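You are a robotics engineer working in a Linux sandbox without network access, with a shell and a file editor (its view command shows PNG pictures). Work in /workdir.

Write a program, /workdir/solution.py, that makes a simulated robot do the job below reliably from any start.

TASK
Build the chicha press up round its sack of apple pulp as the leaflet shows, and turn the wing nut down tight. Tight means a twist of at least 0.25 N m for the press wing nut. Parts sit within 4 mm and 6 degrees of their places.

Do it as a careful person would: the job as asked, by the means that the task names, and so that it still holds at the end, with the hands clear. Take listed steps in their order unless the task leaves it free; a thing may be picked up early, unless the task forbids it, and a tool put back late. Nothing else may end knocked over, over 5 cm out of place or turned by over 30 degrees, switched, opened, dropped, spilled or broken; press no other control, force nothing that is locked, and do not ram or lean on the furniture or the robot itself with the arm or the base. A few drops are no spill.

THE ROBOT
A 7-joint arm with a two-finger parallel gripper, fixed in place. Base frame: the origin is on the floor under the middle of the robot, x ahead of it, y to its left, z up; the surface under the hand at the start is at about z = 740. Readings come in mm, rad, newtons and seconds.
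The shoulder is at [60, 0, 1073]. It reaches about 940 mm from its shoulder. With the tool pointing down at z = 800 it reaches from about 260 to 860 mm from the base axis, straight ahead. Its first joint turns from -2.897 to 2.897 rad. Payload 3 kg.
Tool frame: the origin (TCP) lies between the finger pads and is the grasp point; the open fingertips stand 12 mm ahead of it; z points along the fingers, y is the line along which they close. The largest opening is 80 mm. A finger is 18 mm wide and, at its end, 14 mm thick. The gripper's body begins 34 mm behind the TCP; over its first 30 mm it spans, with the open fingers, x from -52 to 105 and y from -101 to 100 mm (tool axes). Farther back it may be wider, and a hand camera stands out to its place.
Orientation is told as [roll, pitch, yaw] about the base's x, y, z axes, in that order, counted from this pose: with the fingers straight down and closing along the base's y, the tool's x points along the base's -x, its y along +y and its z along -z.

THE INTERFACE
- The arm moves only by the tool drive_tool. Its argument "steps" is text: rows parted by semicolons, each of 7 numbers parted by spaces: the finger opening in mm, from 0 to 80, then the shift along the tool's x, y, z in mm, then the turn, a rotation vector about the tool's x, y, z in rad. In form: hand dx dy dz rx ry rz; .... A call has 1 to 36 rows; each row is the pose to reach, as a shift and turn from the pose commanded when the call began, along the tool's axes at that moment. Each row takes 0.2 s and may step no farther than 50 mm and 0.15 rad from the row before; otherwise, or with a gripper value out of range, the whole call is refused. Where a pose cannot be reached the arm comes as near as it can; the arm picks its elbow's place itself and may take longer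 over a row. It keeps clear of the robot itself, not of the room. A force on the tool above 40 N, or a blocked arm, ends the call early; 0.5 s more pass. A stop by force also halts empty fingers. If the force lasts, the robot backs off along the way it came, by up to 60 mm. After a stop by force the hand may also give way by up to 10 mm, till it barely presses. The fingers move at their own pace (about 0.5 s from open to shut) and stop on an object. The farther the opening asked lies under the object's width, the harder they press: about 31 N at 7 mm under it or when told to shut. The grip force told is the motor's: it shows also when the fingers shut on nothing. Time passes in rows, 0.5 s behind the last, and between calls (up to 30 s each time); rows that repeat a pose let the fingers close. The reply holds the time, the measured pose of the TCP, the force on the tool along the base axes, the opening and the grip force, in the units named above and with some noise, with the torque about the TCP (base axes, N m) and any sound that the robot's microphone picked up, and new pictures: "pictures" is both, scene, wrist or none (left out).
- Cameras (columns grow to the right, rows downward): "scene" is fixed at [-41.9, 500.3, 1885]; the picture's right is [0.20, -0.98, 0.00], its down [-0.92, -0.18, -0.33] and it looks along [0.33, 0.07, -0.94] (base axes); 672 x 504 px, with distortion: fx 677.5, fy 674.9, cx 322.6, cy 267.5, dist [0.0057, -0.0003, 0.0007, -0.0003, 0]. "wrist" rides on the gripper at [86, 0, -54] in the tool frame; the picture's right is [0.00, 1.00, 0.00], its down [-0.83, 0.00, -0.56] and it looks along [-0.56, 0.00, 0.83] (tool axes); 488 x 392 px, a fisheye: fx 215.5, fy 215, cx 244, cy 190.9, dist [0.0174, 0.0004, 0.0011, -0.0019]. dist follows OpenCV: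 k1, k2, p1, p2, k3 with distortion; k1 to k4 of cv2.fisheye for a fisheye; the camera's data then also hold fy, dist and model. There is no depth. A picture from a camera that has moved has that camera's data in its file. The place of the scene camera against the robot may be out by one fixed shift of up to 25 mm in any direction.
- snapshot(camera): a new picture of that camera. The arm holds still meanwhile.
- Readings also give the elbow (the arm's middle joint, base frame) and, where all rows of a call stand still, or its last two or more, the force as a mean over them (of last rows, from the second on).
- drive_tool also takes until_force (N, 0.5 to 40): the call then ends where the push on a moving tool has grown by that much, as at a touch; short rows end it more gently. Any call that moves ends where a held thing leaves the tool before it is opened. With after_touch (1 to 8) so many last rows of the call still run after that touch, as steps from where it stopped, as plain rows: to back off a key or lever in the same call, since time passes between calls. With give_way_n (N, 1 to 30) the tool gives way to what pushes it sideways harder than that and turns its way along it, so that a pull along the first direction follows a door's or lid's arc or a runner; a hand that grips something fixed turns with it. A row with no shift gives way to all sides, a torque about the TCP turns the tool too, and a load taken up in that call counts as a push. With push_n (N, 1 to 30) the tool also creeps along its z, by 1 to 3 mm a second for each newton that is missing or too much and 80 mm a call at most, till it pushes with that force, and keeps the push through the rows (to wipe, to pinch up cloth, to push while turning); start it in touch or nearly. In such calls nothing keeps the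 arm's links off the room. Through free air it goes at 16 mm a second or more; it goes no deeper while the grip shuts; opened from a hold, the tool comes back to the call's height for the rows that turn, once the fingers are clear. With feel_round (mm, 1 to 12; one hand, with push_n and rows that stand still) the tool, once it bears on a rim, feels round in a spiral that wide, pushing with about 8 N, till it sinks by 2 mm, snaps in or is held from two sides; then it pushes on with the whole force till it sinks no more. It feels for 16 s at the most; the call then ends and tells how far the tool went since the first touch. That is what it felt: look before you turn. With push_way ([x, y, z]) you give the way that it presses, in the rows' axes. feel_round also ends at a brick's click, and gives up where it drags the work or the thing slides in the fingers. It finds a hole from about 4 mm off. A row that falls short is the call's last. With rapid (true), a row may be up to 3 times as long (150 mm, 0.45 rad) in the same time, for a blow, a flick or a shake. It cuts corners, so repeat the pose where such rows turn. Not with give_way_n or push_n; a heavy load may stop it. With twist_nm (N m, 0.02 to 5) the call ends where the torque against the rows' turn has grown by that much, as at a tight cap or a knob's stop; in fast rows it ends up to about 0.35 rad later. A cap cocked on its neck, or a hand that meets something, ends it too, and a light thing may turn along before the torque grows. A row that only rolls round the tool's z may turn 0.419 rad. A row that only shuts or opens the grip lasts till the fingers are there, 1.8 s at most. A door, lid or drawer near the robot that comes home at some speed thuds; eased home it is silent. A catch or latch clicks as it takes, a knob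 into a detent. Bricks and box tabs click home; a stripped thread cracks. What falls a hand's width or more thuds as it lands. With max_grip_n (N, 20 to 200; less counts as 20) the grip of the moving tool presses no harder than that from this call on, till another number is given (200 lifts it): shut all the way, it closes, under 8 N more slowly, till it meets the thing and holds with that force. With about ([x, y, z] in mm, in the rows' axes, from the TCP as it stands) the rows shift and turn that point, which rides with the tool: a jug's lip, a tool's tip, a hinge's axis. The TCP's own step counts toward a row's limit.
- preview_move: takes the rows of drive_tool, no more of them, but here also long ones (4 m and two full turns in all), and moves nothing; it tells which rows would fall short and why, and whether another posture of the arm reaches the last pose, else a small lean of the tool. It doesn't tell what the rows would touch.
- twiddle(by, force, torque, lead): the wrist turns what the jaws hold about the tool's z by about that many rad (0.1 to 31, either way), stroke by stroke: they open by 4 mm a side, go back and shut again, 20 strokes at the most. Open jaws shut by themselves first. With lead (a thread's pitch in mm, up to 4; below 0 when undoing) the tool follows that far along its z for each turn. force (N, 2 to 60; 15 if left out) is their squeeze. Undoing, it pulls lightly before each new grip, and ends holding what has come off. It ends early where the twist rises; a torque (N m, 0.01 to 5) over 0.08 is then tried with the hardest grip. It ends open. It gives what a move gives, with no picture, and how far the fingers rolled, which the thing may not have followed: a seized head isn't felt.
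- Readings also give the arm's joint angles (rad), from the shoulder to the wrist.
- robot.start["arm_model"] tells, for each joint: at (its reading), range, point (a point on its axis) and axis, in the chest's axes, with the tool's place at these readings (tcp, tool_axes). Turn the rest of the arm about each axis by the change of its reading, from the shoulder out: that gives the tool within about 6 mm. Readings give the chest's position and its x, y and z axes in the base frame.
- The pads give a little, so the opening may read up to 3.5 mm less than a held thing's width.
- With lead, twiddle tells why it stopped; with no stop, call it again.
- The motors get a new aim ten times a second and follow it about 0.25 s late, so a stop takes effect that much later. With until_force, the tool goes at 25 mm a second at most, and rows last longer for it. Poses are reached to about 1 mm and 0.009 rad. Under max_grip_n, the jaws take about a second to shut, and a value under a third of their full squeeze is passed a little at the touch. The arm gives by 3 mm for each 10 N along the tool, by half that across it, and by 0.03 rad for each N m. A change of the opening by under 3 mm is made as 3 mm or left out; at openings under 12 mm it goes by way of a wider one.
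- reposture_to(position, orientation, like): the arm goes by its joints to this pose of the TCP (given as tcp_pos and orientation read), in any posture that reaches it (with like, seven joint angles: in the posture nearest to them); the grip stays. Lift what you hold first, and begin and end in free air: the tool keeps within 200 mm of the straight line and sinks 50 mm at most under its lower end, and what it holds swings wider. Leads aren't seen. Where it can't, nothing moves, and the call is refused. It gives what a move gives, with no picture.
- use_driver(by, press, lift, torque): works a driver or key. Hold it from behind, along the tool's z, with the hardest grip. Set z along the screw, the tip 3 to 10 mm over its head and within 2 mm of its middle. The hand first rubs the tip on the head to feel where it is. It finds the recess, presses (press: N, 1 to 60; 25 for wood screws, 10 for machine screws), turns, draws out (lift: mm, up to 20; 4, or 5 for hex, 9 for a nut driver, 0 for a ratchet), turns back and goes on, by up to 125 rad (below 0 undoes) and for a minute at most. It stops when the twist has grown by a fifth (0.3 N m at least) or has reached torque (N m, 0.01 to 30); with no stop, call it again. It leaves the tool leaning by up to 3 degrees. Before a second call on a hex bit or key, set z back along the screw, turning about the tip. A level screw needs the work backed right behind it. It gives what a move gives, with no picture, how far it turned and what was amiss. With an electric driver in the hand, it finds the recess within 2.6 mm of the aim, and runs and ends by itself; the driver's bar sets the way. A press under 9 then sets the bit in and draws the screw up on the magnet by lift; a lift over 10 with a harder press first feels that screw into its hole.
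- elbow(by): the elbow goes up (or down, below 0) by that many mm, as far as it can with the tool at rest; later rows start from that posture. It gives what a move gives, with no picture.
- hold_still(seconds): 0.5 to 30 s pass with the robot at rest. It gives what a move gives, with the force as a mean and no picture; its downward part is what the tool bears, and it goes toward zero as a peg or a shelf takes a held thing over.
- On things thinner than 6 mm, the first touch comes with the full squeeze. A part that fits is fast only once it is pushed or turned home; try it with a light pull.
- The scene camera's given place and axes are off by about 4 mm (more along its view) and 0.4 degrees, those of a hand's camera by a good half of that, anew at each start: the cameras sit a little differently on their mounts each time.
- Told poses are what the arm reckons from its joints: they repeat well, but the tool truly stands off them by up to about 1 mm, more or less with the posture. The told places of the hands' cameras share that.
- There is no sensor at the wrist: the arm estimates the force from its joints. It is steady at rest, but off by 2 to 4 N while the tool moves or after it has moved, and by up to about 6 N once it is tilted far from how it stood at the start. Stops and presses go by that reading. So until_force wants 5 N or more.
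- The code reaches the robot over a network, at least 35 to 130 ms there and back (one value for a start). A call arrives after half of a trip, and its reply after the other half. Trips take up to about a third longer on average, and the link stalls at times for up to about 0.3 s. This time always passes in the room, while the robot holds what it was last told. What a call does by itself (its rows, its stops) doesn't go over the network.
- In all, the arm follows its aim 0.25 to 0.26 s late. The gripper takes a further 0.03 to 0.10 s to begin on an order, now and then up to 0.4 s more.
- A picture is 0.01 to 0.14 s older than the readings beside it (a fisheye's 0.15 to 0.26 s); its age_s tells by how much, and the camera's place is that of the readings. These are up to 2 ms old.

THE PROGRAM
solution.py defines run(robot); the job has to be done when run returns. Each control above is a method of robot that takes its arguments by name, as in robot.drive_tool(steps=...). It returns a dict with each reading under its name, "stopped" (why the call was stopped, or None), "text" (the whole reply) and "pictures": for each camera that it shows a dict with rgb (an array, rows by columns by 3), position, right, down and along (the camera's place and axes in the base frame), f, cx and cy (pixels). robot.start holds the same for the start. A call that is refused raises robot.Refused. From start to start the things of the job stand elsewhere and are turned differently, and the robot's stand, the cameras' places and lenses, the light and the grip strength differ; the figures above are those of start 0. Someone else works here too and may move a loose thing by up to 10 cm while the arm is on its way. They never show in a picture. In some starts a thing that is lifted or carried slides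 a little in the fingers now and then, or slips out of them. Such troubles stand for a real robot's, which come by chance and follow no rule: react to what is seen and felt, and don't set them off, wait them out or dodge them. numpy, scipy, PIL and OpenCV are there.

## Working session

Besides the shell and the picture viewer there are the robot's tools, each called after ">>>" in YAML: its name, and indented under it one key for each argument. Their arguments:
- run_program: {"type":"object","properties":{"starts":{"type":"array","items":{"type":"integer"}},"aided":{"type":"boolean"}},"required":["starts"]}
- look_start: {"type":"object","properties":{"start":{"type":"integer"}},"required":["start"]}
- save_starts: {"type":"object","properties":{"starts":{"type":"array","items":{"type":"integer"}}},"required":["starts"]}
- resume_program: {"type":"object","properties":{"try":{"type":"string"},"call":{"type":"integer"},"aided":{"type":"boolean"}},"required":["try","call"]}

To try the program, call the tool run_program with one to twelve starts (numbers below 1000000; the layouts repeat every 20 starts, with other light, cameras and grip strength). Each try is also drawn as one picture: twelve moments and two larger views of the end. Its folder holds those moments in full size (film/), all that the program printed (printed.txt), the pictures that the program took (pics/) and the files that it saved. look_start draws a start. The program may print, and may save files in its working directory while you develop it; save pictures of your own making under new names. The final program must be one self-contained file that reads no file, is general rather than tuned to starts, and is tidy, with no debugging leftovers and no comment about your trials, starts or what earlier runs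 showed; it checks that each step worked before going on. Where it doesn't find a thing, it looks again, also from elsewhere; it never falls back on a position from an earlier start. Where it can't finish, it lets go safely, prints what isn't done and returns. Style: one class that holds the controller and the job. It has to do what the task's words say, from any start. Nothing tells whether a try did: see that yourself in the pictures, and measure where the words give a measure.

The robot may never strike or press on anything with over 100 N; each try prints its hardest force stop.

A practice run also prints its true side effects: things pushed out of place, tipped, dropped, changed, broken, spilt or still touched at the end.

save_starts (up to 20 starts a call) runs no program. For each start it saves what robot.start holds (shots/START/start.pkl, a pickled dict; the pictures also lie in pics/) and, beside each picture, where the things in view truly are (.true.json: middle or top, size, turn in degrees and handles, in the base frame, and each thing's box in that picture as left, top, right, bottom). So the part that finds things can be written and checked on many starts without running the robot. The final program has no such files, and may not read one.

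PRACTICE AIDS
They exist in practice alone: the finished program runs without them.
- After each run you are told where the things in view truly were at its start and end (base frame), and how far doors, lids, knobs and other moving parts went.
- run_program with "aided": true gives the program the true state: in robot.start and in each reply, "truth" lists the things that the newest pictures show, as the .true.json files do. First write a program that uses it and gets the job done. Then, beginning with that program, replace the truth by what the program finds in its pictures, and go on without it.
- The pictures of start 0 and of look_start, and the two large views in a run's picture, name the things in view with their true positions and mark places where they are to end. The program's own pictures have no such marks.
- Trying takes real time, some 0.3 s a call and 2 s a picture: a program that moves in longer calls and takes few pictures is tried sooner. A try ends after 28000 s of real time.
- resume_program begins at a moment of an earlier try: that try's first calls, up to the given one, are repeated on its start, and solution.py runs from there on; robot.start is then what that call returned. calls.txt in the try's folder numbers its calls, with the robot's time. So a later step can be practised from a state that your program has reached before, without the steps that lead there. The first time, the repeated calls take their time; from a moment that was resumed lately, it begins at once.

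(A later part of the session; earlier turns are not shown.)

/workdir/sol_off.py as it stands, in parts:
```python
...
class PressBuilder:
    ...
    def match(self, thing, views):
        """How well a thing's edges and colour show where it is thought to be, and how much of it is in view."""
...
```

```bash
cd /workdir && cat dev_log.py dev_a.py dev_nut.py off.py build.sh; ls runs
```

```text
import pickle as _pk, time as _time, traceback as _tb, os as _os
np.set_printoptions(precision=1, suppress=True, linewidth=200)
_LOG = open('log.txt', 'w')
_N = [0]
def L(*a): print(*a, file=_LOG, flush=True)
def _deg(R): return np.degrees(turn_vector(R))
def _wrap(name, before=None, after=None):
    f = getattr(PressBuilder, name)
    def g(self, *a, **k):
        st = before(self, *a, **k) if before else None
        try: r = f(self, *a, **k)
        except Trouble as e:
            L('  !!', name, e, '| call', _N[0]); raise
        if after: after(self, st, r, *a, **k)
        return r
    setattr(PressBuilder, name, g)
class _Count:
    def __init__(s, r): s.r = r; s.start = r.start; s.Refused = r.Refused; s.truth = {}
    def __getattr__(s, n):
        def f(**k):
            _N[0] += 1
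            x = getattr(s.r, n)(**k)
            if x.get('truth') is not None: s.truth = x['truth']
            t = x.get('text', '')
            snd = [l for l in t.split('\n') if 'sound' in l.lower() or 'heard' in l.lower()]
            if x.get('stopped') or snd: L('     call', _N[0], n, str(x.get('stopped'))[:70], snd, 'F', x.get('contact_force'))
            return x
        return f
def _true(self, part):
    T = getattr(self.robot, 'truth', None)
    if not T: return ''
    T = T.get('things', []) if isinstance(T, dict) else T
    m = self.middle(part); c = [t for t in T if np.linalg.norm(np.array(t['centre']) - m) < 25]
    return ' true ' + str([(t['name'][-5:], np.array(t['centre']) - m, t['yaw'], t['tilt']) for t in c])
def _dump(self, name):
    _pk.dump(dict(things=[(t.kind, t.pose, bool(t.place), t.score) for t in self.things], mount=self.mount, white=self.white, lens=self.lens,
                  shoulder=self.shoulder, roll_range=self.roll_range, seen=self.seen_on_table, call=_N[0]), open(name, 'wb'))
def _stock(self): return ' '.join('%s:%d' % (k, self.missing(k)) for k in STOCK if self.missing(k)) + ' | low ' + str([(t.kind, round(float(t.score), 2), self.middle(t).round()) for t in self.loose_parts() if t.score < .6 or not self.lies_flat(t)])
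_wrap('locate_press', None, lambda s, st, r: L('press', s.press.pose[1], round(np.degrees(heading(s.press.pose[0][:, 0])), 1), 'mount', s.mount[:3], 'call', _N[0]))
_wrap('scan_table', None, lambda s, st, r, *a, **k: L('scanned, missing', _stock(s), 'call', _N[0], 'cpu %.0f' % _time.process_time()))
_wrap('inspect', lambda s, p, *a, **k: L(' inspect', p, 'before: missing', _stock(s)), lambda s, st, r, *a, **k: L('   -> missing', _stock(s), 'call', _N[0]))
def _tilt(p): return round(np.degrees(np.arccos(min(1, -p[0][2, 2]))))
_wrap('pick', lambda s, p: (_dump(s, 'state_%04d.pkl' % _N[0]), L('PICK', p.part.kind, s.middle(p.part), 'park' if p.place.parking else '', 'cost %.1f w%d open %d tilt %d/%d drop %.0f' % (p.cost, p.grasp.width, p.start.opening, _tilt(p.start.tool), _tilt(p.end.tool), p.end.drop), 'call', _N[0], 't', s.reply['time'], 'cpu %.0f' % _time.process_time())),
      lambda s, st, r, p: L('   held at', s.opening, 'joints', s.joints))
_wrap('track', lambda s, p, v: p.pose, lambda s, st, r, p, v: L('   track', p.pose[1] - st[1], _deg(p.pose[0] @ st[0].T), 'rate %.2f' % s.rating(p, v[-1:]), _true(s, p)))
_wrap('check_hold', lambda s: s.held.pose, lambda s, st, r: L('   hold', compose(s.held.pose, inverse(st))[1], _deg(s.held.pose[0] @ st[0].T), 'rate %.2f' % s.rating(s.held.part, [r]), 'call', _N[0], _true(s, s.held.part)))
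_wrap('set_opening', lambda s, w: L('   open', w, 'at', s.tool[1], 'F', s.reply['contact_force'], 'call', _N[0]) if w else None)
_wrap('put', lambda s, p: s.held.part, lambda s, st, r, p: L('   put', r, 'call', _N[0], _true(s, st)))
_wrap('check_seats', lambda s, p: _N[0], lambda s, st, r, p: L('   seated, calls', _N[0] - st, _true(s, p)))
_wrap('shove', lambda s, p, q: (_dump(s, 'state_%04d.pkl' % _N[0]), L('SHOVE', p.kind, s.middle(p), 'call', _N[0])))
_wrap('recover', lambda s, p: L('RECOVER held', bool(s.held), s.opening, 'at', s.tool[1], 'call', _N[0]))
_wrap('set_aside', lambda s, p: L('  set aside', 'call', _N[0]))
_wrap('travel', None, lambda s, st, r, g, *a: L('   (posture)', s.joints - s.posture(*s.tool).joints, _N[0]) if abs(s.joints - s.posture(*s.tool).joints).max() > 0.6 else None)
_wrap('rest_arm', lambda s: _N[0], lambda s, st, r: L('   rested', s.joints, _N[0] - st) if _N[0] > st else None)
_seems = PressBuilder.seems_seated
def _seat(self, part, views, tol):
    pose, mid = part.pose, self.middle(part); fit = self.fit; out = []
    def spy(t, v, *a, **k):
        fit(t, v, *a, **k); out[:] = self.middle(t) - mid, _deg(t.pose[0] @ pose[0].T), 'edges %.2f' % self.match(t, v).edges
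    self.fit = spy
    try: r = _seems(self, part, views, tol)
    finally: del self.fit
    if not r or len(views) > 1 or part is getattr(self, '_last', None): L('   seat fit', part.kind, r, *out, _true(self, part) if len(views) > 1 else '')
    return r
PressBuilder.seems_seated = _seat
_wrap('check_seats', lambda s, p: setattr(s, '_last', p))
_wrap('examine', lambda s, p, q, v: _dump(s, 'exam_%04d.pkl' % _N[0]), lambda s, st, r, p, q, v: L('   examine', p.kind, 'score %.2f misfit %.2f known %s seated %s' % (p.score, s.misfit(p, q), s.knows(p), bool(p.place)), _N[0]))
def _show(s, tag): L('  nut', tag, 'call', _N[0], 't', s.reply['time'], 'z %.1f' % (s.tool[1][2] - TABLE), 'yaw %.3f' % heading(-s.tool[0][:, 0]), 'q7 %.2f' % s.joints[6], 'F', s.reply['contact_force'], 'T', s.reply['wrist_torque'], 'w', s.opening)
_wrap('spin_round', None, lambda s, st, r, a, *b, **k: _show(s, 'spin %.2f %s' % (a, r)))
_wrap('find_wings', lambda s, n: n.pose, lambda s, st, r, n: L('  wings off %.2f z %.1f -> %.1f yaw %.3f' % (r, st[1][2] - TABLE, n.pose[1][2] - TABLE, heading(n.pose[0][:, 0]))))
_wrap('tighten', lambda s, n: _dump(s, 'state_%04d.pkl' % _N[0]), lambda s, st, r, n: L('TIGHT', _N[0], s.reply['time']))
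_wrap('push_wings', lambda s, n: _dump(s, 'state_%04d.pkl' % _N[0]))
def _resume(robot, path):
    d = _pk.load(open(path, 'rb'))
    b = object.__new__(PressBuilder); b.robot = robot; b.shapes, b.grasps = shapes(), grasps(); b.held = None; b.random = np.random.default_rng(0)
    b.mount, b.white, b.lens, b.shoulder, b.roll_range, b.seen_on_table = d['mount'], d['white'], d['lens'], d['shoulder'], d['roll_range'], d['seen']
    b.things = []
    for k, p, pl, sc in d['things']:
        t = b.thing(k, p); t.place, t.score, t.doubtful = pl, sc, False; b.things.append(t)
        if k == 'press': b.press = t
    b.places = b.lay_out(); b.mishaps = []
    for t in b.things:
        t.place = min((q for q in b.places if q.kind == t.kind), key=lambda q: b.misfit(t, q)) if t.place else None
    _N[0] = d['call']
    b.asked = 80.0; b.note(robot.hold_still(seconds=0.5)); b.asked = min(b.opening, 80.0)
    return b

def run(robot):
    try:
        b = PressBuilder(_Count(robot)); b.build(); _dump(b, 'end_%04d.pkl' % _N[0]); L('END', _N[0], b.reply['time'], 'cpu %.0f' % _time.process_time())
    except Exception:
        L(_tb.format_exc())

def run(robot):
    try:
        b = _resume(_Count(robot), '/workdir/runs/017_start17/state_0334.pkl')
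        b.assemble()
        nut = next(t for t in b.things if t.kind == 'nut')
        for k in range(16):
            b.find_wings(nut)
            if b.run_down(nut): break
        L('---- curve')
        b.find_wings(nut)
        b.straddle(nut, 70, 0.95)
        y0 = heading(-b.tool[0][:, 0]); cmd = 0
        for k in range(90):
            a = 0.04 if k < 3 else 0.02
            b.send([np.r_[0, 0, 0, 0, 0, a / 2], np.r_[0, 0, 0, 0, 0, a]]); cmd += a
            r = b.reply; m = wrap(y0 - heading(-b.tool[0][:, 0]))
            h = b.robot.hold_still(seconds=0.5); b.note(h); m2 = wrap(y0 - heading(-b.tool[0][:, 0]))
            L('cmd %.3f meas %.3f %.3f' % (cmd, m, m2), 'T', r['wrist_torque'], h['wrist_torque'], 'F', h['contact_force'], 'w', b.opening, 'z %.1f' % b.tool[1][2], _N[0])
            if k % 10 == 9: b.look(); L(_true(b, nut))
            if abs(h['wrist_torque'][2]) > 2.6: break
        b.spin_round(-0.2, 0.04); b.let_go(70, 36); b.find_wings(nut); b.withdraw()
    except Exception:
        L(_tb.format_exc())
import subprocess,importlib,sys
import os
if not os.environ.get('NOBUILD'): subprocess.run(['bash','/workdir/build.sh','/workdir/sol_off.py'],cwd='/workdir')
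import sol_off as S
from sol_off import *
import cam,pickle,glob,time
from cam import save
np.set_printoptions(precision=2,suppress=True,linewidth=170)
SH=S.shapes()
def blank():
    b=object.__new__(S.PressBuilder); b.shapes=SH; b.held=None; b.lens=(np.array([[0,1,0],[-.827,0,-.5623],[-.5623,0,.827]]).T,np.array([85.8,0,-53.9])); b.opening=80.; b.mount=np.zeros(6); b.white=np.array([-.04,-.05]); b.things=[]; b.mishaps=[]; b.views=[]; b.random=np.random.default_rng(0); return b
def tool_of(c):
    A=cam.axes(c); M=np.array([[0,1,0],[-.827,0,-.5623],[-.5623,0,.827]]); R=A.T@M
    return R,np.array(c['position'])-R@[85.8,0,-53.9]
def views_of(b,d): return [b.make_view(c,tool_of(c)) for c in (cam.loadpic(f) for f in sorted(glob.glob(f'/workdir/runs/{d}/pics/*wrist.png')))]
def draw(b,v,things,box=None,k=2,blind=False,r=1):
    x,y,w,h=box or (0,0,v.rgb.shape[1],v.rgb.shape[0]); x=max(0,min(x,v.rgb.shape[1]-w)); y=max(0,min(y,v.rgb.shape[0]-h))
    im=v.rgb.copy()
    if blind: im[v.blind>0]//=2
    im=cv2.resize(im[y:y+h,x:x+w],None,fx=k,fy=k,interpolation=cv2.INTER_CUBIC); im=np.clip((im/255.)**.7*280,0,255).astype(np.uint8)
    for t in things:
        for u,w_ in b.visible_edges(v,t)[1]: cv2.circle(im,(int(((u-x+.5)*k-.5)*8),int(((w_-y+.5)*k-.5)*8)),int(8*r),(0,255,255),-1,cv2.LINE_AA,3)
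    return im
def zoom(b,v,t,w=130,h=100,k=4):
    u=b.project(v,t.shape.cloud.mean(0)@t.pose[0].T+t.pose[1]).astype(int); return draw(b,v,[t],(u[0]-w//2,u[1]-h//2,w,h),k)
def sheet(ims,n,name='a.png'):
    ims=list(ims)+[ims[0]*0]*(-len(ims)%n); save(name,np.vstack([np.hstack(ims[k:k+n]) for k in range(0,len(ims),n)]))
KIND={'oak stave':'stave','press block':'block','half plate':'plate','iron hoop':'hoop','thrust washer':'washer','press wing nut':'nut'}
def true_things(b,T):
    out=[]
    for t in T:
        k=KIND.get(t['name'])
        if not k or t['tilt']: continue
        R=turn(np.radians(t['yaw'])*Z); c=np.array(t['centre'],float); z=t['foot_top_z'][0]
        c[2]=z+{'stave':57.5,'block':22.5}.get(k,0)
        if k=='plate': c-=R@Y*28
        out.append(b.thing(k,(R,c)))
    return out
def survey_dir(i):
    return '005_start17' if i==17 else sorted(d.split('/')[-1] for d in glob.glob(f'/workdir/runs/01[01]_start{i}'))[-1]
def survey(i):
    b=blank(); s=cam.start(i); b.shoulder=np.array([60,0,1073.]); b.roll_range=[-3.648,2.077]; b.views=views_of(b,survey_dir(i)); b.balance_white(b.views[1:4],b.views[2].tool[1]); 
    for v in b.views: b.update_view(v)
    return b
GR=S.grasps()
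def scene(i):
    """true upright parts + detected rest"""
    b=blank(); b.grasps=GR; b.shoulder=np.array([60,0,1073.]); b.roll_range=[-3.648,2.077]
    _,T=pickle.load(open(f'/workdir/v/s{i}.pkl','rb')); tr=cam.truth(i); b.things=true_things(b,tr)
    for k,p in T:
        x=b.thing(k,p)
        if k in('press','rack','leaflet','nut') or k=='stave' and abs(p[0][2,2])<.95: b.things.append(x)
        if k=='press': b.press=x
    b.seen_on_table=[b.middle(t)[:2] for t in b.things if t.kind!='leaflet']; b.places=b.lay_out()
    return b
def load(d,state=None):
    f=sorted(glob.glob(f'/workdir/runs/{d}/state_*.pkl')); f=f[0] if state is None else (f[state] if isinstance(state,int) else glob.glob(f'/workdir/runs/{d}/*_{state}.pkl')[0])
    st=pickle.load(open(f,'rb')); b=blank(); b.grasps=GR
    b.mount,b.white,b.lens,b.shoulder,b.roll_range,b.seen_on_table=st['mount'],st['white'],st['lens'],st['shoulder'],st['roll_range'],st['seen']
    for k,p,pl,sc in st['things']:
        t=b.thing(k,p); t.place,t.score,t.doubtful=pl,sc,False; b.things.append(t)
        if k=='press': b.press=t
    b.places=b.lay_out()
    for t in b.things: t.place=min((q for q in b.places if q.kind==t.kind),key=lambda q:b.misfit(t,q)) if t.place else None
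    return b
def pics(d): return sorted(glob.glob(f'/workdir/runs/{d}/pics/*wrist.png'))
def view(b,f,opening=80.):
    c=cam.loadpic(f); b.opening=opening; return b.make_view(c,compose(camera_pose(c),inverse(b.lens)))
def top(b,size=260,k=.75,label=''):
    P=b.press.pose; n=int(2*size*k); im=np.full((n,n,3),235,np.uint8)
    col=dict(press=(200,60,60),rack=(200,200,150),stave=(210,140,20),block=(120,50,20),plate=(230,190,60),hoop=(50,50,50),washer=(90,120,200),nut=(255,0,120),leaflet=(180,180,180))
    f=lambda p:(int(n/2+p[1]*k),int(n/2+p[0]*k))
    pts=[(p[2],f(p),col[t.kind]) for t in b.things for p in ((t.shape.cloud@t.pose[0].T+t.pose[1])-P[1])@P[0]]
    for z,q,c in sorted(pts): cv2.circle(im,q,2,tuple(int(x*(1-z/400)) for x in c),-1)
    s=(b.shoulder-P[1])@P[0]; cv2.line(im,f(unit(s*[1,1,0])*200),f(unit(s*[1,1,0])*260),(0,160,0),2); cv2.putText(im,label,(5,20),0,.6,(0,0,0),2); cv2.rectangle(im,(0,0),(n-1,n-1),(0,0,0))
    return im
def pic_of(d,call):
    """picture file taken by this call (a snapshot)"""
    n=[int(l.split()[0]) for l in open(f'/workdir/runs/{d}/calls.txt') if l.split()[-1]=='snapshot']
    f=pics(d); f=f[len(f)-len(n):] if len(f)>=len(n) else f
    return f[n.index(call)-len(n)]
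cat src/*.py > ${1:-solution.py}
002_start17
004_start17
005_start17
006_start13
006_start17
007_start17
008_start17
009_start17
010_start0
010_start1
010_start2
010_start3
010_start4
010_start5
010_start6
010_start7
010_start8
010_start9
011_start10
011_start11
011_start12
011_start13
011_start14
011_start15
011_start16
011_start18
011_start19
011_start4
011_start8
011_start9
012_start1
012_start17
013_start17
014_start17
015_start17
016_start17
017_start1
017_start17
017_start2
017_start3
018_start17
019_start17
020_start17
021_start17
022_start49
022_start53
022_start54
022_start56
```

View /workdir/runs/022_start53/film.png

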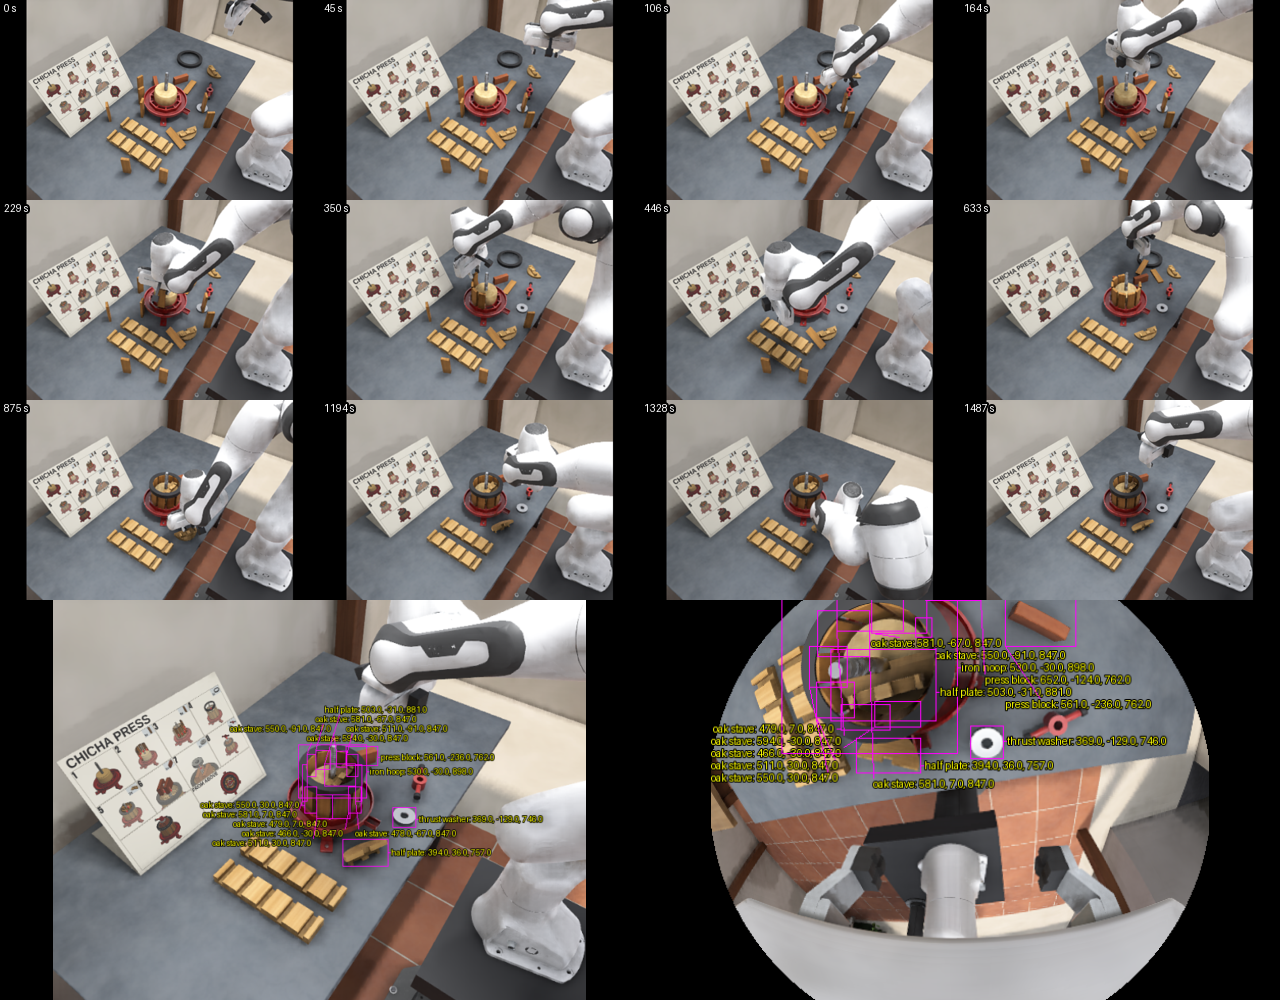

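```bash
cd /workdir && ls runs/022_start53 runs/022_start53/film; grep -n "PICK plate" -A200 runs/022_start53/log.txt | head -90; cat runs/022_start53/printed.txt | tail -40
```

```text
runs/022_start53:
calls.txt
end_0517.pkl
exam_0068.pkl
film
film.png
log.txt
pics
printed.txt
solution.py
state_0050.pkl
state_0078.pkl
state_0099.pkl
state_0117.pkl
state_0134.pkl
state_0150.pkl
state_0169.pkl
state_0187.pkl
state_0207.pkl
state_0227.pkl
state_0243.pkl
state_0262.pkl
state_0275.pkl
state_0294.pkl
state_0310.pkl
state_0329.pkl
state_0348.pkl
state_0366.pkl
state_0386.pkl
state_0402.pkl
state_0417.pkl
state_0432.pkl
state_0445.pkl
state_0460.pkl
state_0473.pkl
state_0488.pkl
state_0503.pkl

runs/022_start53/film:
00_0s.png
01_45s.png
02_106s.png
03_164s.png
04_229s.png
05_350s.png
06_446s.png
07_633s.png
08_875s.png
09_1194s.png
10_1328s.png
11_1487s.png
186:PICK plate [ 448.7 -411.7  755.5]  cost 5.1 w18 open 31 tilt 8/8 drop 0 call 348 t 820.8 cpu 189
187-   track [0.6 1.8 0. ] [-0.   0.  -0.3] rate 0.75  true [('plate', array([-0.5, -0.1, -0.5]), -36.0, 0)]
188-   track [0.3 0.2 0. ] [ 0.  -0.   0.1] rate 0.75  true [('plate', array([-0.7, -0.3, -0.5]), -36.0, 0)]
189-   hold [ 0.1 -0.1 -0.5] [ 0.3 -0.2  0.3] rate 0.77 call 357  true [('plate', array([ 0. , -0.5, -1. ]), -37.0, 0)]
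190-   held at 17.4 joints [-0.3  0.4 -0.5  2.2  0.1  0.6 -1.7]
191-   hold [-0.4 -0.1  0.1] [0.  0.9 0. ] rate 0.68 call 360  true [('plate', array([ 1.3,  0.5, -0.7]), 90.0, 1)]
192-   hold [ 0.1 -0.1 -0.2] [-0.1  0.1 -0.1] rate 0.71 call 362  true [('plate', array([ 1.1,  0.3, -0.7]), 90.0, 1)]
193-     call 363 drive_tool stopped in row 23: the force on the tool changed by as much as was ask [] F [0.5, -0.3, -0.3]
194-   open 23 at [499.5 -30.8 903. ] F [0.5, -0.3, -0.3] call 363
195-   put True call 365  true [('plate', array([ 1.1, -0.1, -0.5]), 90.0, 0)]
196-   seat fit plate True [-0.2  0.  -0.8] [ 0.  -0.2  0. ] edges 0.70 
197-   seated, calls 1  true [('plate', array([ 1.1, -0.1, -0.5]), 90.0, 0)]
198:PICK plate [349.7  51.9 755.5] park cost 5.1 w18 open 31 tilt 8/8 drop 0 call 366 t 858.1 cpu 194
199-   track [ 1.2 -0.6  0. ] [-0.   0.   0.3] rate 0.77  true [('plate', array([-0.9,  1.8, -0.5]), 58.0, 0)]
200-   track [ 0.  -0.2  0. ] [ 0. -0. -0.] rate 0.73  true [('plate', array([-0.9,  2. , -0.5]), 58.0, 0)]
201-   hold [-0.  -0.1 -0.8] [0.4 0.8 0.1] rate 0.73 call 376  true [('plate', array([-2. ,  1.4, -0.6]), 58.0, 1)]
202-   held at 17.4 joints [-0.2 -0.2  0.5  3.   0.4  0.5  0.4]
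203-     call 377 drive_tool stopped in row 4: the held thing left the tool; the commanded pose is  ['heard: thud'] F [0.6, -1.7, 0.2]
204-  !! travel the arm did not get to its goal (stopped in row 4: the held thing left the tool; the commanded pose is now the measured one) | call 377
205-  !! put the arm did not get to its goal (stopped in row 4: the held thing left the tool; the commanded pose is now the measured one) | call 377
206-RECOVER held True 0.0 at [351.   51.5 958.1] call 377
207- inspect [351.   51.5 770. ] before: missing plate:1 | low []
208-   (posture) [-0.7 -0.1  0.8 -0.   0.4  0.  -0.3] 379
209-   -> missing  | low [('plate', 0.75, array([394.,  37., 759.]))] call 386
210-SHOVE plate [393.6  37.3 759.1] call 386
211-   (posture) [-1.7 -0.4  1.8  0.3  0.2  0.  -0.1] 389
212-   track [-0.1  0.4 -0.4] [-0.1  0.1 -0.3] rate 0.73  true [('plate', array([ 0.6,  0.4, -1.8]), 63.0, 136)]
213-     call 391 drive_tool stopped in row 15: the force on the tool changed by as much as was ask [] F [-0.5, 0.2, -1.8]
214-  !! shove the fingers met something beside the plate | call 391
215-RECOVER held False 0.0 at [361.3 -73.6 781.7] call 391
216- inspect [361.3 -73.6 770. ] before: missing  | low [('plate', 0.75, array([393.,  38., 759.]))]
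217-   (posture) [-1.2 -0.7  1.2 -0.1  1.1  0.5 -0.8] 393
218-   (posture) [-1.1 -0.4  1.1 -0.1  0.8  0.3 -0.6] 395
219-   (posture) [-0.8 -0.1  0.9 -0.   0.5  0.1 -0.4] 397
220-   -> missing  | low [('plate', 0.75, array([393.,  38., 759.]))] call 400
221-   rested [-0.2 -0.5 -0.   2.7 -0.   1.  -3. ] 2
222-SHOVE plate [393.4  37.6 758.8] call 402
223-   (posture) [-1.5 -0.9  1.8  0.2  0.8  0.5 -0.5] 404
224-   track [ 0.2 -0.3  0.2] [ 0.3 -0.1  0.4] rate 0.70  true [('plate', array([ 0.2, -0.5, -1.9]), 63.0, 136)]
225-     call 406 drive_tool stopped in row 15: the force on the tool changed by as much as was ask [] F [0.1, -0.3, -1.0]
226-  !! shove the fingers met something beside the plate | call 406
227-RECOVER held False 0.0 at [360.6 -74.  782. ] call 406
228- inspect [360.6 -74.  770. ] before: missing  | low [('plate', 0.75, array([394.,  38., 759.]))]
229-   (posture) [-1.3 -0.7  1.2 -0.1  1.1  0.5 -0.8] 408
230-   (posture) [-1.1 -0.4  1.1 -0.1  0.8  0.3 -0.6] 410
231-   (posture) [-0.9 -0.2  0.9 -0.   0.5  0.1 -0.4] 412
232-   (posture) [-0.6 -0.1  0.6 -0.   0.3  0.  -0.2] 414
233-   -> missing  | low [('plate', 0.75, array([394.,  38., 759.]))] call 415
234-   rested [-0.2 -0.5 -0.   2.7  0.   1.  -3. ] 2
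235-SHOVE plate [393.8  37.5 758.9] call 417
236-   (posture) [-1.5 -0.8  1.8  0.2  0.8  0.4 -0.5] 419
237-   track [-0.2  0.1  0.1] [-0.1  0.1 -0.1] rate 0.73  true [('plate', array([ 0.5, -0.5, -2. ]), 63.0, 136)]
238-     call 421 drive_tool stopped in row 15: the force on the tool changed by as much as was ask [] F [0.3, -0.2, -0.8]
239-  !! shove the fingers met something beside the plate | call 421
240-RECOVER held False 0.0 at [361.4 -73.5 781.8] call 421
241- inspect [361.4 -73.5 770. ] before: missing  | low [('plate', 0.75, array([393.,  38., 759.]))]
242-   (posture) [-1.2 -0.7  1.2 -0.1  1.1  0.5 -0.8] 423
243-   (posture) [-1.1 -0.4  1.1 -0.1  0.8  0.3 -0.6] 425
244-   (posture) [-0.8 -0.1  0.9 -0.   0.5  0.1 -0.4] 427
245-   (posture) [-0.6 -0.1  0.6 -0.   0.3  0.  -0.2] 429
246-   -> missing  | low [('plate', 0.75, array([393.,  38., 759.]))] call 430
247-   rested [-0.2 -0.5  0.   2.7  0.   1.  -3. ] 2
248-SHOVE plate [393.5  37.5 759. ] call 432
249-   (posture) [-1.5 -0.8  1.8  0.2  0.8  0.4 -0.5] 434
250-   track [-0.  -0.3 -0.2] [ 0.1 -0.   0.2] rate 0.72  true [('plate', array([ 0.5, -0.3, -1.8]), 63.0, 136)]
251-     call 436 drive_tool stopped in row 15: the force on the tool changed by as much as was ask [] F [0.8, -1.5, -1.8]
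252-  !! shove the fingers met something beside the plate | call 436
253-RECOVER held False 0.0 at [361.1 -74.2 782.4] call 436
254- inspect [361.1 -74.2 770. ] before: missing  | low [('plate', 0.75, array([393.,  37., 759.]))]
255-   (posture) [-1.2 -0.7  1.2 -0.1  1.1  0.5 -0.8] 438
256-   (posture) [-1.1 -0.4  1.1 -0.1  0.8  0.3 -0.6] 440
257-   (posture) [-0.8 -0.1  0.9 -0.   0.5  0.1 -0.4] 442
258-   -> missing  | low [('plate', 0.75, array([393.,  37., 759.]))] call 445
259-SHOVE plate [393.5  37.3 758.8] call 445
260-   (posture) [-1.5 -0.9  1.8  0.2  0.8  0.5 -0.5] 447
261-   track [ 0.  -0.1  0.1] [-0.   0.  -0.2] rate 0.72  true [('plate', array([ 0.5, -0.2, -2. ]), 63.0, 136)]
262-     call 449 drive_tool stopped in row 15: the force on the tool changed by as much as was ask [] F [1.3, -2.1, -0.1]
263-  !! shove the fingers met something beside the plate | call 449
264-RECOVER held False 0.0 at [361.  -73.9 781.2] call 449
265- inspect [361.  -73.9 770. ] before: missing  | low [('plate', 0.75, array([393.,  37., 759.]))]
266-   (posture) [-1.3 -0.7  1.3 -0.1  1.1  0.6 -0.8] 451
267-   (posture) [-1.1 -0.4  1.1 -0.1  0.8  0.3 -0.6] 453
268-   (posture) [-0.9 -0.2  0.9 -0.   0.5  0.1 -0.4] 455
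269-   (posture) [-0.6 -0.1  0.6 -0.   0.3  0.  -0.2] 457
270-   -> missing  | low [('plate', 0.75, array([393.,  37., 759.]))] call 458
271-   rested [-0.2 -0.5  0.   2.7 -0.   1.  -3. ] 2
272-SHOVE plate [393.5  37.2 759. ] call 460
273-   (posture) [-1.5 -0.8  1.8  0.2  0.8  0.4 -0.5] 462
274-   track [-0.3 -0.3  0. ] [-0.1 -0.   0.3] rate 0.74  true [('plate', array([ 0.7,  0.1, -2. ]), 63.0, 136)]
275-     call 464 drive_tool stopped in row 15: the force on the tool changed by as much as was ask [] F [1.8, -1.4, 1.5]
Trying again: the stave did not get through (stopped in row 5: the held thing left the tool; the commanded pose is now the measured one).
Trying again: the stave is not where it was.
Trying again: the arm did not get to its goal (stopped in row 4: the held thing left the tool; the commanded pose is now the measured one).
Trying again: the fingers met something beside the plate.
Trying again: the fingers met something beside the plate.
Trying again: the fingers met something beside the plate.
Trying again: the fingers met something beside the plate.
Trying again: the fingers met something beside the plate.
Trying again: the fingers met something beside the plate.
Trying again: the fingers met something beside the plate.
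Trying again: the fingers met something beside the plate.
Trying again: the fingers met something beside the plate.
Giving up: a plate could not be put in its place.
Not done: the wing nut is not tight. Parts not in place: plate, block, block, washer, nut.
```

```bash
cd /workdir && for d in runs/01[4-7]_* runs/022_*; do echo == $d $(grep -c ^PICK $d/log.txt); python3 - $d <<'E'
import sys,re,numpy as np
last=''
try: L=open(sys.argv[1]+'/log.txt').read().split('\n')
except: L=[]
for l in L:
    if l.startswith('PICK'): last=l; n=0
    m=re.match(r'\s+hold \[(.*?)\] \[(.*?)\]',l)
    if m:
        a,b=[np.array(x.split(),float) for x in m.groups()]; n+=1
        if np.linalg.norm(a)>2.2 or np.linalg.norm(b)>4: print('  ',last[:80],'\n        #%d'%n,l[:150])
    if 'left the tool' in l and 'call' in l[:12]: print('  ',last[:80],'\n      DROP after',n,'holds',l[:160])
E
done
```

```text
== runs/014_start17 1
== runs/015_start17 11
   PICK hoop [ 682.7 -218.1  749.5]  cost 6.1 w18 open 31 tilt 40/40 drop 0 call 29 
        #1    hold [0.4 0.  0. ] [ 0.1 -4.2  0.1] rate 0.31 call 310  true [(' hoop', array([ 3.6,  2.4, -0.5]), 25.0, 0)]
== runs/016_start17 3
   PICK hoop [ 682.7 -218.1  749.5]  cost 5.9 w18 open 31 tilt 40/40 drop 0 call 29 
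        #1    hold [-3.2 -0.1 -1.3] [ 2.  -0.9 -1.3] rate 0.85 call 309  true [(' hoop', array([-1. , -0.5, -0.1]), 26.0, 0)]
== runs/017_start1 17
   PICK stave [618.4 561.  797.5]  cost 3.2 w32 open 45 tilt 8/8 drop 16 call 138 t 
        #3    hold [1.2 0.1 2.4] [ 0.  -0.8 -0.2] rate 0.77 call 153  true [('stave', array([-1.1,  0.6,  1.9]), -126.0, 1)]
   PICK hoop [ 674.5 -149.3  749.5]  cost 5.9 w18 open 31 tilt 40/40 drop 0 call 23 
        #1    hold [-2.8  0.2 -1. ] [ 1.5 -1.1 -1.2] rate 0.86 call 243  true [(' hoop', array([-1.1, -0.6,  0.8]), 134.0, 1)]
== runs/017_start17 17
   PICK hoop [ 683.2 -218.1  749.5]  cost 5.9 w18 open 31 tilt 40/40 drop 0 call 23 
        #1    hold [-3.2 -0.1 -1.3] [ 1.9 -0.8 -1.4] rate 0.86 call 240  true [(' hoop', array([-1.6, -0.3,  0.2]), 26.0, 0)]
== runs/017_start2 14
   PICK stave [497.4 354.2 797.5]  cost 3.2 w32 open 45 tilt 8/8 drop 16 call 98 t  
        #2    hold [1.3 0.1 2.6] [-0.  -0.7  0.2] rate 0.77 call 109  true [('stave', array([ 0.9,  0.2, -1.3]), 90.0, 1)]
   PICK stave [509.3  20.3 797.5]  cost 3.2 w32 open 45 tilt 8/8 drop 16 call 169 t 
        #2    hold [0.7 0.1 2.8] [ 0.5 -1.  -0.1] rate 0.77 call 184  true [('stave', array([ 1.4,  0. , -1. ]), 90.0, 0)]
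   PICK stave [509.3  20.3 797.5]  cost 3.2 w32 open 45 tilt 8/8 drop 16 call 268 t 
        #2    hold [0.7 0.2 2.7] [-0.1 -0.   0.1] rate 0.68 call 281  true [('stave', array([ 1.5, -0. , -1.1]), 90.0, 1)]
   PICK stave [406.1 426.5 797.5]  cost 3.2 w32 open 45 tilt 8/8 drop 16 call 397 t 
        #3    hold [-1.8 -0.  -1.5] [-0.1  0.8  0. ] rate 0.72 call 412  true [('stave', array([ 0.7,  0.1, -5.2]), 110.0, 1)]
   PICK stave [428.3 297.  797.5]  cost 3.2 w32 open 45 tilt 8/8 drop 16 call 504 t 
        #2    hold [0.  0.2 3.6] [ 0.1 -0.1  0.1] rate 0.71 call 517  true [('stave', array([-0. ,  0.2, -0.9]), -90.0, 0)]
== runs/017_start3 17
   PICK stave [406.3 566.7 797.5]  cost 3.2 w32 open 45 tilt 8/8 drop 16 call 162 t 
        #3    hold [1.3 0.  2.4] [-0.1 -0.6 -0.1] rate 0.78 call 176  true [('stave', array([-1.3,  0.1,  1.5]), 90.0, 1)]
   PICK stave [266.3 533.7 797.5]  cost 3.2 w32 open 45 tilt 8/8 drop 16 call 198 t 
        #1    hold [-0.6  0.2 -2.2] [0.1 0.1 0.3] rate 0.82 call 206  true [('stave', array([-0.8, -0.9, -2.2]), 2.0, 0)]
   PICK hoop [ 475.  -157.8  749.5]  cost 5.9 w18 open 31 tilt 40/40 drop 0 call 23 
        #1    hold [-2.6  0.  -1.8] [-2.1 -1.   1.1] rate 0.87 call 245  true [(' hoop', array([ 0.1,  1.3, -0.9]), -84.0, 0)]
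   PICK block [603.9  97.7 762.5]  cost 2.1 w22 open 35 tilt 15/15 drop 0 call 295  
        #1    hold [-2.4  0.  -0.2] [-0.4  0.4  0.3] rate 0.77 call 303  true [('block', array([-1.4, -0.6, -1. ]), 138.0, 1)]
   PICK washer [320.8 288.8 746. ]  cost 0.4 w56 open 69 tilt 0/0 drop 0 call 334 t 
        #1    hold [ 0.8  0.2 -2.2] [-0.4 -0.7  0. ] rate 0.81 call 342  true [('asher', array([-1.5,  1.3, -1.1]), 4.0, 0)]
== runs/022_start49 21
   PICK hoop [-134.4 -607.4  749.5]  cost 5.9 w18 open 31 tilt 40/40 drop 1 call 30 
        #1    hold [-3.2 -0.1 -0.9] [ 1.8 -1.1 -1.2] rate 0.76 call 310  true [(' hoop', array([ 0.9, -0.4,  0.6]), 82.0, 0)]
   PICK plate [ 293.8 -381.2  755.5]  cost 5.4 w18 open 31 tilt 4/4 drop 0 call 331 
        #1    hold [-1.1  0.3  0. ] [ 1.  16.1 -1.9] rate 0.48 call 341  true [('plate', array([-1.4,  2.7, -1.8]), -173.0, 26)]
   PICK plate [ 293.8 -381.2  755.5]  cost 5.4 w18 open 31 tilt 4/4 drop 0 call 331 
        #2    hold [-1.5  0.3  1.9] [0.9 8.9 0.5] rate 0.76 call 344  true [('plate', array([ 0.3, -0.9, -2.2]), -37.0, 9)]
   PICK nut [-156.2 -433.   754. ]  cost 0.0 w36 open 49 tilt 0/0 drop 0 call 456 t 
        #1    hold [ 1.5  0.4 -1.7] [ 0.1  0.1 -0.5] rate 0.74 call 466  true [('g nut', array([-1.3, -1.2, -1.7]), -163.0, 0)]
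== runs/022_start53 18
   PICK stave [639.6  17.3 797.5]  cost 0.2 w32 open 45 tilt 8/8 drop 0 call 50 t 1 
      DROP after 0 holds      call 59 drive_tool stopped in row 5: the held thing left the tool; the commanded pose is  [] F [-1.2, -2.9, -0.1]
   PICK stave [641.2  16.9 797.5]  cost 0.2 w32 open 45 tilt 8/8 drop 0 call 78 t 1 
        #2    hold [-0.8 -0.2 -2.3] [-0.3  0.8  0.1] rate 0.85 call 91  true [('stave', array([-0.5,  1.4, -0.6]), 19.0, 2)]
   PICK stave [641.2  16.9 797.5]  cost 0.2 w32 open 45 tilt 8/8 drop 0 call 78 t 1 
        #3    hold [-1.7  0.  -3.1] [-0.   2.  -0.2] rate 0.74 call 93  true [('stave', array([ 0. ,  1.6, -4.5]), 19.0, 1)]
   PICK stave [587.4  78.  797.5]  cost 5.7 w32 open 45 tilt 15/15 drop 13 call 99  
        #3    hold [-0.5 -0.1  3.5] [0.1 0.2 0.6] rate 0.53 call 111  true [('stave', array([-0.1,  0. , -0.1]), -18.0, 1)]
   PICK stave [ 360.5 -112.5  810.1]  cost 5.6 w32 open 45 tilt 15/15 drop 13 call  
        #2    hold [ 0.  -0.1  2.4] [ 0.2 -0.2  0.2] rate 0.75 call 144  true [('stave', array([-1.3,  0.9, -0.7]), -90.0, 1)]
   PICK stave [459.6 349.1 797.5]  cost 5.1 w32 open 45 tilt 8/8 drop 13 call 187 t 
        #2    hold [ 1.1 -0.1  3.7] [ 0.3 -0.3 -0. ] rate 0.70 call 199  true [('stave', array([-0.8,  0.8, -0.6]), -90.0, 1)]
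   PICK stave [381.6 101.2 750.2] park cost 12.4 w32 open 45 tilt 32/60 drop 0 call 
        #2    hold [1.2 0.1 1.8] [ 0.3 -4.1 -0.7] rate 0.76 call 255  true [('stave', array([-1.1, -1. ,  0.3]), -12.0, 0)]
   PICK stave [ 611.  -336.5  760.1]  cost 9.4 w32 open 45 tilt 34/45 drop 12 call  
        #3    hold [ 1.2 -0.   1.9] [-0.1  1.9 -0. ] rate 0.80 call 288  true [('stave', array([ 0.4,  1.3, -1.4]), 162.0, 3)]
   PICK stave [ 509.9 -330.9  745.5] park cost 10.2 w32 open 45 tilt 30/60 drop 0 c 
        #1    hold [-3.3 -0.2 -1.3] [-0.2  0.7  0.3] rate 0.72 call 303  true [('stave', array([ 1.1,  0.1, -1.4]), 53.0, 90)]
   PICK stave [ 509.9 -330.9  797.5]  cost 5.1 w32 open 45 tilt 8/8 drop 13 call 31 
        #2    hold [ 1.4 -0.   4.9] [ 0.1 -1.5  0.1] rate 0.55 call 321  true [('stave', array([-0.1,  1.1, -0.7]), 18.0, 178)]
   PICK hoop [ 617.5 -440.6  749.5]  cost 6.0 w18 open 31 tilt 40/40 drop 1 call 32 
        #1    hold [-3.5 -0.2 -1.4] [ 2.  -0.4 -1.5] rate 0.90 call 339  true [(' hoop', array([ 1.7,  0. , -0. ]), 89.0, 1)]
   PICK plate [349.7  51.9 755.5] park cost 5.1 w18 open 31 tilt 8/8 drop 0 call 36 
      DROP after 1 holds      call 377 drive_tool stopped in row 4: the held thing left the tool; the commanded pose is  ['heard: thud'] F [0.6, -1.7, 0.2]
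== runs/022_start54 18
   PICK stave [364.1 409.2 772. ]  cost 13.4 w32 open 45 tilt 30/60 drop 8 call 205 
        #1    hold [ 5.5 -0.1  1.1] [ 0.5  5.8 -0.4] rate 0.76 call 213  true [('stave', array([ 3.3, -2.5, -0.5]), -121.0, 86)]
   PICK stave [364.1 409.2 772. ]  cost 13.4 w32 open 45 tilt 30/60 drop 8 call 205 
        #2    hold [ 2.8 -0.   1. ] [ 0.  -1.3 -0. ] rate 0.84 call 215  true [('stave', array([-0.3, -0.9, -1.3]), -147.0, 2)]
   PICK hoop [862.3 169.1 749.5]  cost 5.9 w18 open 31 tilt 40/40 drop 1 call 278 t 
        #1    hold [-3.5 -0.2 -1.6] [ 2.3 -0.4 -1.4] rate 0.88 call 288  true [(' hoop', array([ 0.8, -0.9,  0.7]), -32.0, 1)]
   PICK block [621.   19.1 762.5]  cost 0.5 w22 open 35 tilt 0/0 drop 0 call 356 t  
        #1    hold [-1.8  0.1 -1.6] [ 0.   0.3 -0.5] rate 0.84 call 364  true [('block', array([-2.5, -0.2, -1.6]), -103.0, 0)]
   PICK washer [439.1 237.8 746. ]  cost 1.9 w56 open 69 tilt 10/10 drop 0 call 374 
        #1    hold [ 1.4  0.4 -5.6] [-0.7  3.2 -1.6] rate 0.52 call 382  true [('asher', array([  0.9,   0.1, -10.6]), -34.0, 59)]
   PICK washer [439.1 237.8 746. ]  cost 1.9 w56 open 69 tilt 10/10 drop 0 call 374 
        #2    hold [-0.6 -0.  -6. ] [ 0.2 19.4 -0.3] rate 0.60 call 384  true [('asher', array([ -3.7,   4.4, -16.4]), 57.0, 40)]
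   PICK washer [439.1 237.8 746. ]  cost 1.9 w56 open 69 tilt 10/10 drop 0 call 374 
        #3    hold [-1.4 -0.4 16.6] [ 1.6 24.8  1.8] rate 0.75 call 389  true [('asher', array([ 0.1,  0.5, -1.3]), 60.0, 25)]
== runs/022_start56 12
   PICK stave [328.3 379.  797.5]  cost 5.1 w32 open 45 tilt 8/8 drop 13 call 137 t 
        #3    hold [-0.8 -0.  -2.2] [ 0.   1.1 -0. ] rate 0.81 call 150  true [('stave', array([ 0.6,  0.3, -3.3]), -54.0, 1)]
   PICK stave [278.8 230.5 797.5]  cost 5.5 w32 open 45 tilt 8/8 drop 13 call 156 t 
        #3    hold [ 2.4 -0.1  4.5] [-0.  -1.9  0. ] rate 0.76 call 173  true [('stave', array([ 0.8,  0. , -1.6]), 91.0, 1)]
   PICK stave [232.6 366.9 797.5]  cost 5.1 w32 open 45 tilt 8/8 drop 13 call 197 t 
        #2    hold [ 0.1 -0.1  2.5] [-0.1  0.3  0.1] rate 0.75 call 210  true [('stave', array([-0.5,  1.1, -0.7]), 55.0, 1)]
   PICK stave [197.2 466.6 797.5]  cost 5.1 w32 open 45 tilt 8/8 drop 13 call 236 t 
        #2    hold [ 0.9 -0.   2.3] [ 0.1  0.7 -0.2] rate 0.74 call 246  true [('stave', array([-0.6,  0. , -0.3]), 126.0, 2)]
   PICK hoop [591.8 -63.9 749.5]  cost 5.9 w18 open 31 tilt 40/40 drop 1 call 289 t 
        #1    hold [-4.  0. -1.] [-2.3 -0.6  1.4] rate 0.90 call 300  true [(' hoop', array([0. , 1.2, 0.3]), 19.0, 0)]
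   PICK plate [373.3 -97.2 755.5]  cost 5.1 w18 open 31 tilt 8/8 drop 0 call 309 t  
      DROP after 1 holds      call 319 drive_tool stopped in row 21: the held thing left the tool; the commanded pose is ['heard: thud'] F [0.9, -2.0, -1.9]
```

```bash
cd /workdir && sed -n 1,200p runs/022_start56/log.txt | grep -n "PICK hoop" -A70 | cut -c1-220 | head -100; head -c 1500 runs/022_start56/calls.txt
```

```text
145:PICK hoop [591.8 -63.9 749.5]  cost 5.9 w18 open 31 tilt 40/40 drop 1 call 289 t 692.4 cpu 185
146-   track [-0.5 -1.5  0. ] [-0.  -0.   1.3] rate 0.83  true [(' hoop', array([ 0.8,  2.3, -0.5]), 25.0, 0)]
147-   track [0.  0.1 0. ] [-0.  -0.   4.9] rate 0.87  true [(' hoop', array([ 0.8,  2.2, -0.5]), 25.0, 0)]
148-   hold [-4.  0. -1.] [-2.3 -0.6  1.4] rate 0.90 call 300  true [(' hoop', array([0. , 1.2, 0.3]), 19.0, 0)]
149-   held at 17.3 joints [ 0.2  0.4 -0.5  2.3  1.   1.1  0.5]
150-   hold [-0.1 -0.2  0.2] [0.1 0.4 0.1] rate 0.82 call 303  true [(' hoop', array([ 1. , -0.9,  1. ]), -168.0, 1)]
151-   open 23 at [496.3 254.9 914.1] F [-0.3, 0.0, -3.1] call 306
152-   put True call 308  true [(' hoop', array([ 0.4, -0.4, -0.5]), -168.0, 0)]
153-   seat fit hoop True [0.4 0.7 0.6] [ 0.1  0.4 -0. ] edges 0.77 
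154-   seated, calls 1  true [(' hoop', array([ 0.4, -0.4, -0.5]), -168.0, 0)]
155-PICK plate [373.3 -97.2 755.5]  cost 5.1 w18 open 31 tilt 8/8 drop 0 call 309 t 742.0 cpu 188
156-   track [-0.2 -1.   0. ] [-0.  -0.  -0.3] rate 0.77  true [('plate', array([ 0.1,  1.2, -0.5]), 170.0, 0)]
157-   track [-0.1 -0.4  0. ] [-0. -0. -0.] rate 0.78  true [('plate', array([ 0.2,  1.6, -0.5]), 170.0, 0)]
158-     call 315 drive_tool stopped in row 7: the force on the tool changed by as much as was aske [] F [0.1, -1.1, 0.0]
159-   hold [-0.2 -0.2 -1. ] [-0.   0.4  0.4] rate 0.74 call 318  true [('plate', array([ 0.9,  1.7, -1.2]), 170.0, 0)]
160-   held at 17.3 joints [ 0.3 -0.2 -0.7  2.9  0.1  0.4  1.3]
161-     call 319 drive_tool stopped in row 21: the held thing left the tool; the commanded pose is ['heard: thud'] F [0.9, -2.0, -1.9]
162-  !! travel the arm did not get to its goal (stopped in row 21: the held thing left the tool; the commanded pose is now the measured one) | call 319
163-  !! put the arm did not get to its goal (stopped in row 21: the held thing left the tool; the commanded pose is now the measured one) | call 319
164-RECOVER held True 0.0 at [ 423.6   15.  1036.7] call 319
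165- inspect [423.6  15.  770. ] before: missing plate:1 | low [('plate', 0.58, array([258.,  31., 755.]))]
166-   (posture) [ 0.6 -0.  -0.6 -0.  -0.2  0.   0.1] 325
167-   (posture) [ 0.8 -0.1 -0.9 -0.  -0.3  0.   0.2] 327
168-   -> missing plate:1 | low [('plate', 0.58, array([258.,  31., 755.]))] call 328
169- inspect [227.8  95.7 758.4] before: missing  | low [('plate', 0.58, array([258.,  31., 755.])), ('plate', 0.56, array([228.,  96., 758.]))]
170-   (posture) [ 0.7 -0.1 -0.7 -0.  -0.4  0.1  0.3] 355
171-   -> missing  | low [('plate', 0.58, array([258.,  31., 755.])), ('plate', 0.55, array([221.,  87., 773.]))] call 356
172-scanned, missing  | low [('plate', 0.58, array([258.,  31., 755.])), ('plate', 0.55, array([221.,  87., 773.]))] call 356 cpu 205
173-SHOVE plate [257.9  30.5 755.5] call 356
174-  !! shove the plate can be neither taken nor pushed free | call 356
175-RECOVER held False 79.9 at [380.5 186.5 965.2] call 356
176-   (posture) [ 0.7 -0.1 -0.7 -0.  -0.2  0.   0.1] 358
177-   examine plate score 0.24 misfit 1.88 known False seated False 365
178- inspect [380.5 186.5 770. ] before: missing  | low [('plate', 0.58, array([258.,  31., 755.])), ('plate', 0.55, array([221.,  87., 773.]))]
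179-   (posture) [ 0.6 -0.1 -0.6 -0.  -0.4  0.   0.3] 368
180-   (posture) [ 0.9 -0.2 -0.9 -0.  -0.6  0.1  0.5] 370
181-   (posture) [ 1.2 -0.5 -1.2 -0.1 -0.8  0.3  0.6] 372
182-   -> missing  | low [('plate', 0.58, array([258.,  31., 755.])), ('plate', 0.55, array([221.,  87., 773.]))] call 373
183-   (posture) [ 1.  -0.4 -0.9 -0.  -0.7  0.2  0.6] 374
184-   rested [ 0.6 -0.5 -0.   2.6 -0.   1.  -3. ] 2
185-SHOVE plate [257.9  30.5 755.5] call 375
186-  !! shove the plate can be neither taken nor pushed free | call 375
187-RECOVER held False 79.9 at [ 382.   191.9 1050.6] call 375
188-   examine plate score 0.29 misfit 3.49 known False seated False 384
189- inspect [382.  191.9 770. ] before: missing  | low [('plate', 0.58, array([258.,  31., 755.])), ('plate', 0.55, array([221.,  87., 773.]))]
190-   -> missing  | low [('plate', 0.58, array([258.,  31., 755.])), ('plate', 0.55, array([221.,  87., 773.]))] call 392
191-SHOVE plate [257.9  30.5 755.5] call 392
192-  !! shove the plate can be neither taken nor pushed free | call 392
193-RECOVER held False 79.9 at [403.7 207.3 965.5] call 392
194-   examine plate score 0.26 misfit 2.78 known False seated False 401
195- inspect [403.7 207.3 770. ] before: missing  | low [('plate', 0.58, array([258.,  31., 755.])), ('plate', 0.55, array([221.,  87., 773.]))]
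196-   (posture) [ 0.8 -0.1 -0.8 -0.  -0.4  0.   0.3] 406
197-   (posture) [ 1.1 -0.2 -1.1 -0.  -0.5  0.1  0.4] 408
198-   -> missing  | low [('plate', 0.58, array([258.,  31., 755.])), ('plate', 0.55, array([221.,  87., 773.]))] call 409
199-   (posture) [ 0.9 -0.2 -0.8 -0.  -0.5  0.1  0.4] 410
200-   rested [ 0.6 -0.4 -0.   2.6 -0.   1.  -3. ] 2
1 4.5 s drive_tool
2 4.6 s snapshot
3 9.2 s drive_tool
4 9.3 s snapshot
5 12.6 s drive_tool
6 12.7 s snapshot
7 15.9 s drive_tool
8 16.0 s snapshot
9 19.4 s drive_tool
10 19.5 s snapshot
11 22.8 s drive_tool
12 22.9 s snapshot
13 26.2 s drive_tool
14 26.3 s snapshot
15 32.6 s drive_tool
16 36.4 s drive_tool
17 36.5 s snapshot
18 40.6 s drive_tool
19 40.7 s snapshot
20 43.6 s drive_tool
21 43.7 s snapshot
22 47.0 s drive_tool
23 47.1 s snapshot
24 51.1 s drive_tool
25 52.5 s drive_tool
26 52.6 s snapshot
27 55.7 s drive_tool
28 55.8 s snapshot
29 59.3 s drive_tool
30 59.4 s snapshot
31 63.3 s drive_tool
32 63.4 s snapshot
33 66.5 s drive_tool
34 66.6 s snapshot
35 98.4 s drive_tool
36 103.2 s drive_tool
37 103.3 s snapshot
38 107.9 s drive_tool
39 108.0 s snapshot
40 112.5 s drive_tool
41 112.6 s snapshot
42 117.1 s drive_tool
43 117.2 s snapshot
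44 123.3 s drive_tool
45 123.5 s snapshot
46 128.1 s drive_tool
47 128.2 s snapshot
48 132.8 s drive_tool
49 132.9 s snapshot
50 137.4 s drive_tool
51 137.5 s snapshot
52 147.6 s drive_tool
53 147.7 s snapshot
54 152.3 s drive_tool
55 152.4 s snapshot
56 156.9 s drive_tool
57 157.0 s snapshot
58 161.5 s drive_tool
59 161.6 s snapshot
60 170.0 s drive_tool
61 170.1 s snapshot
62 174.6 s drive_tool
63 174.8 s snapshot
64 179.3 s drive_tool
65 179.4 s snapshot
66 183.9 s drive_tool
67 184.1 s snapshot
68 193.3 s drive_tool
69 193.4 s snapshot
70 197.9 s drive_tool
71 198.0 s snapshot
72 202.6 s drive_tool
73 202.7 s snapshot
74 207.2 s d
```

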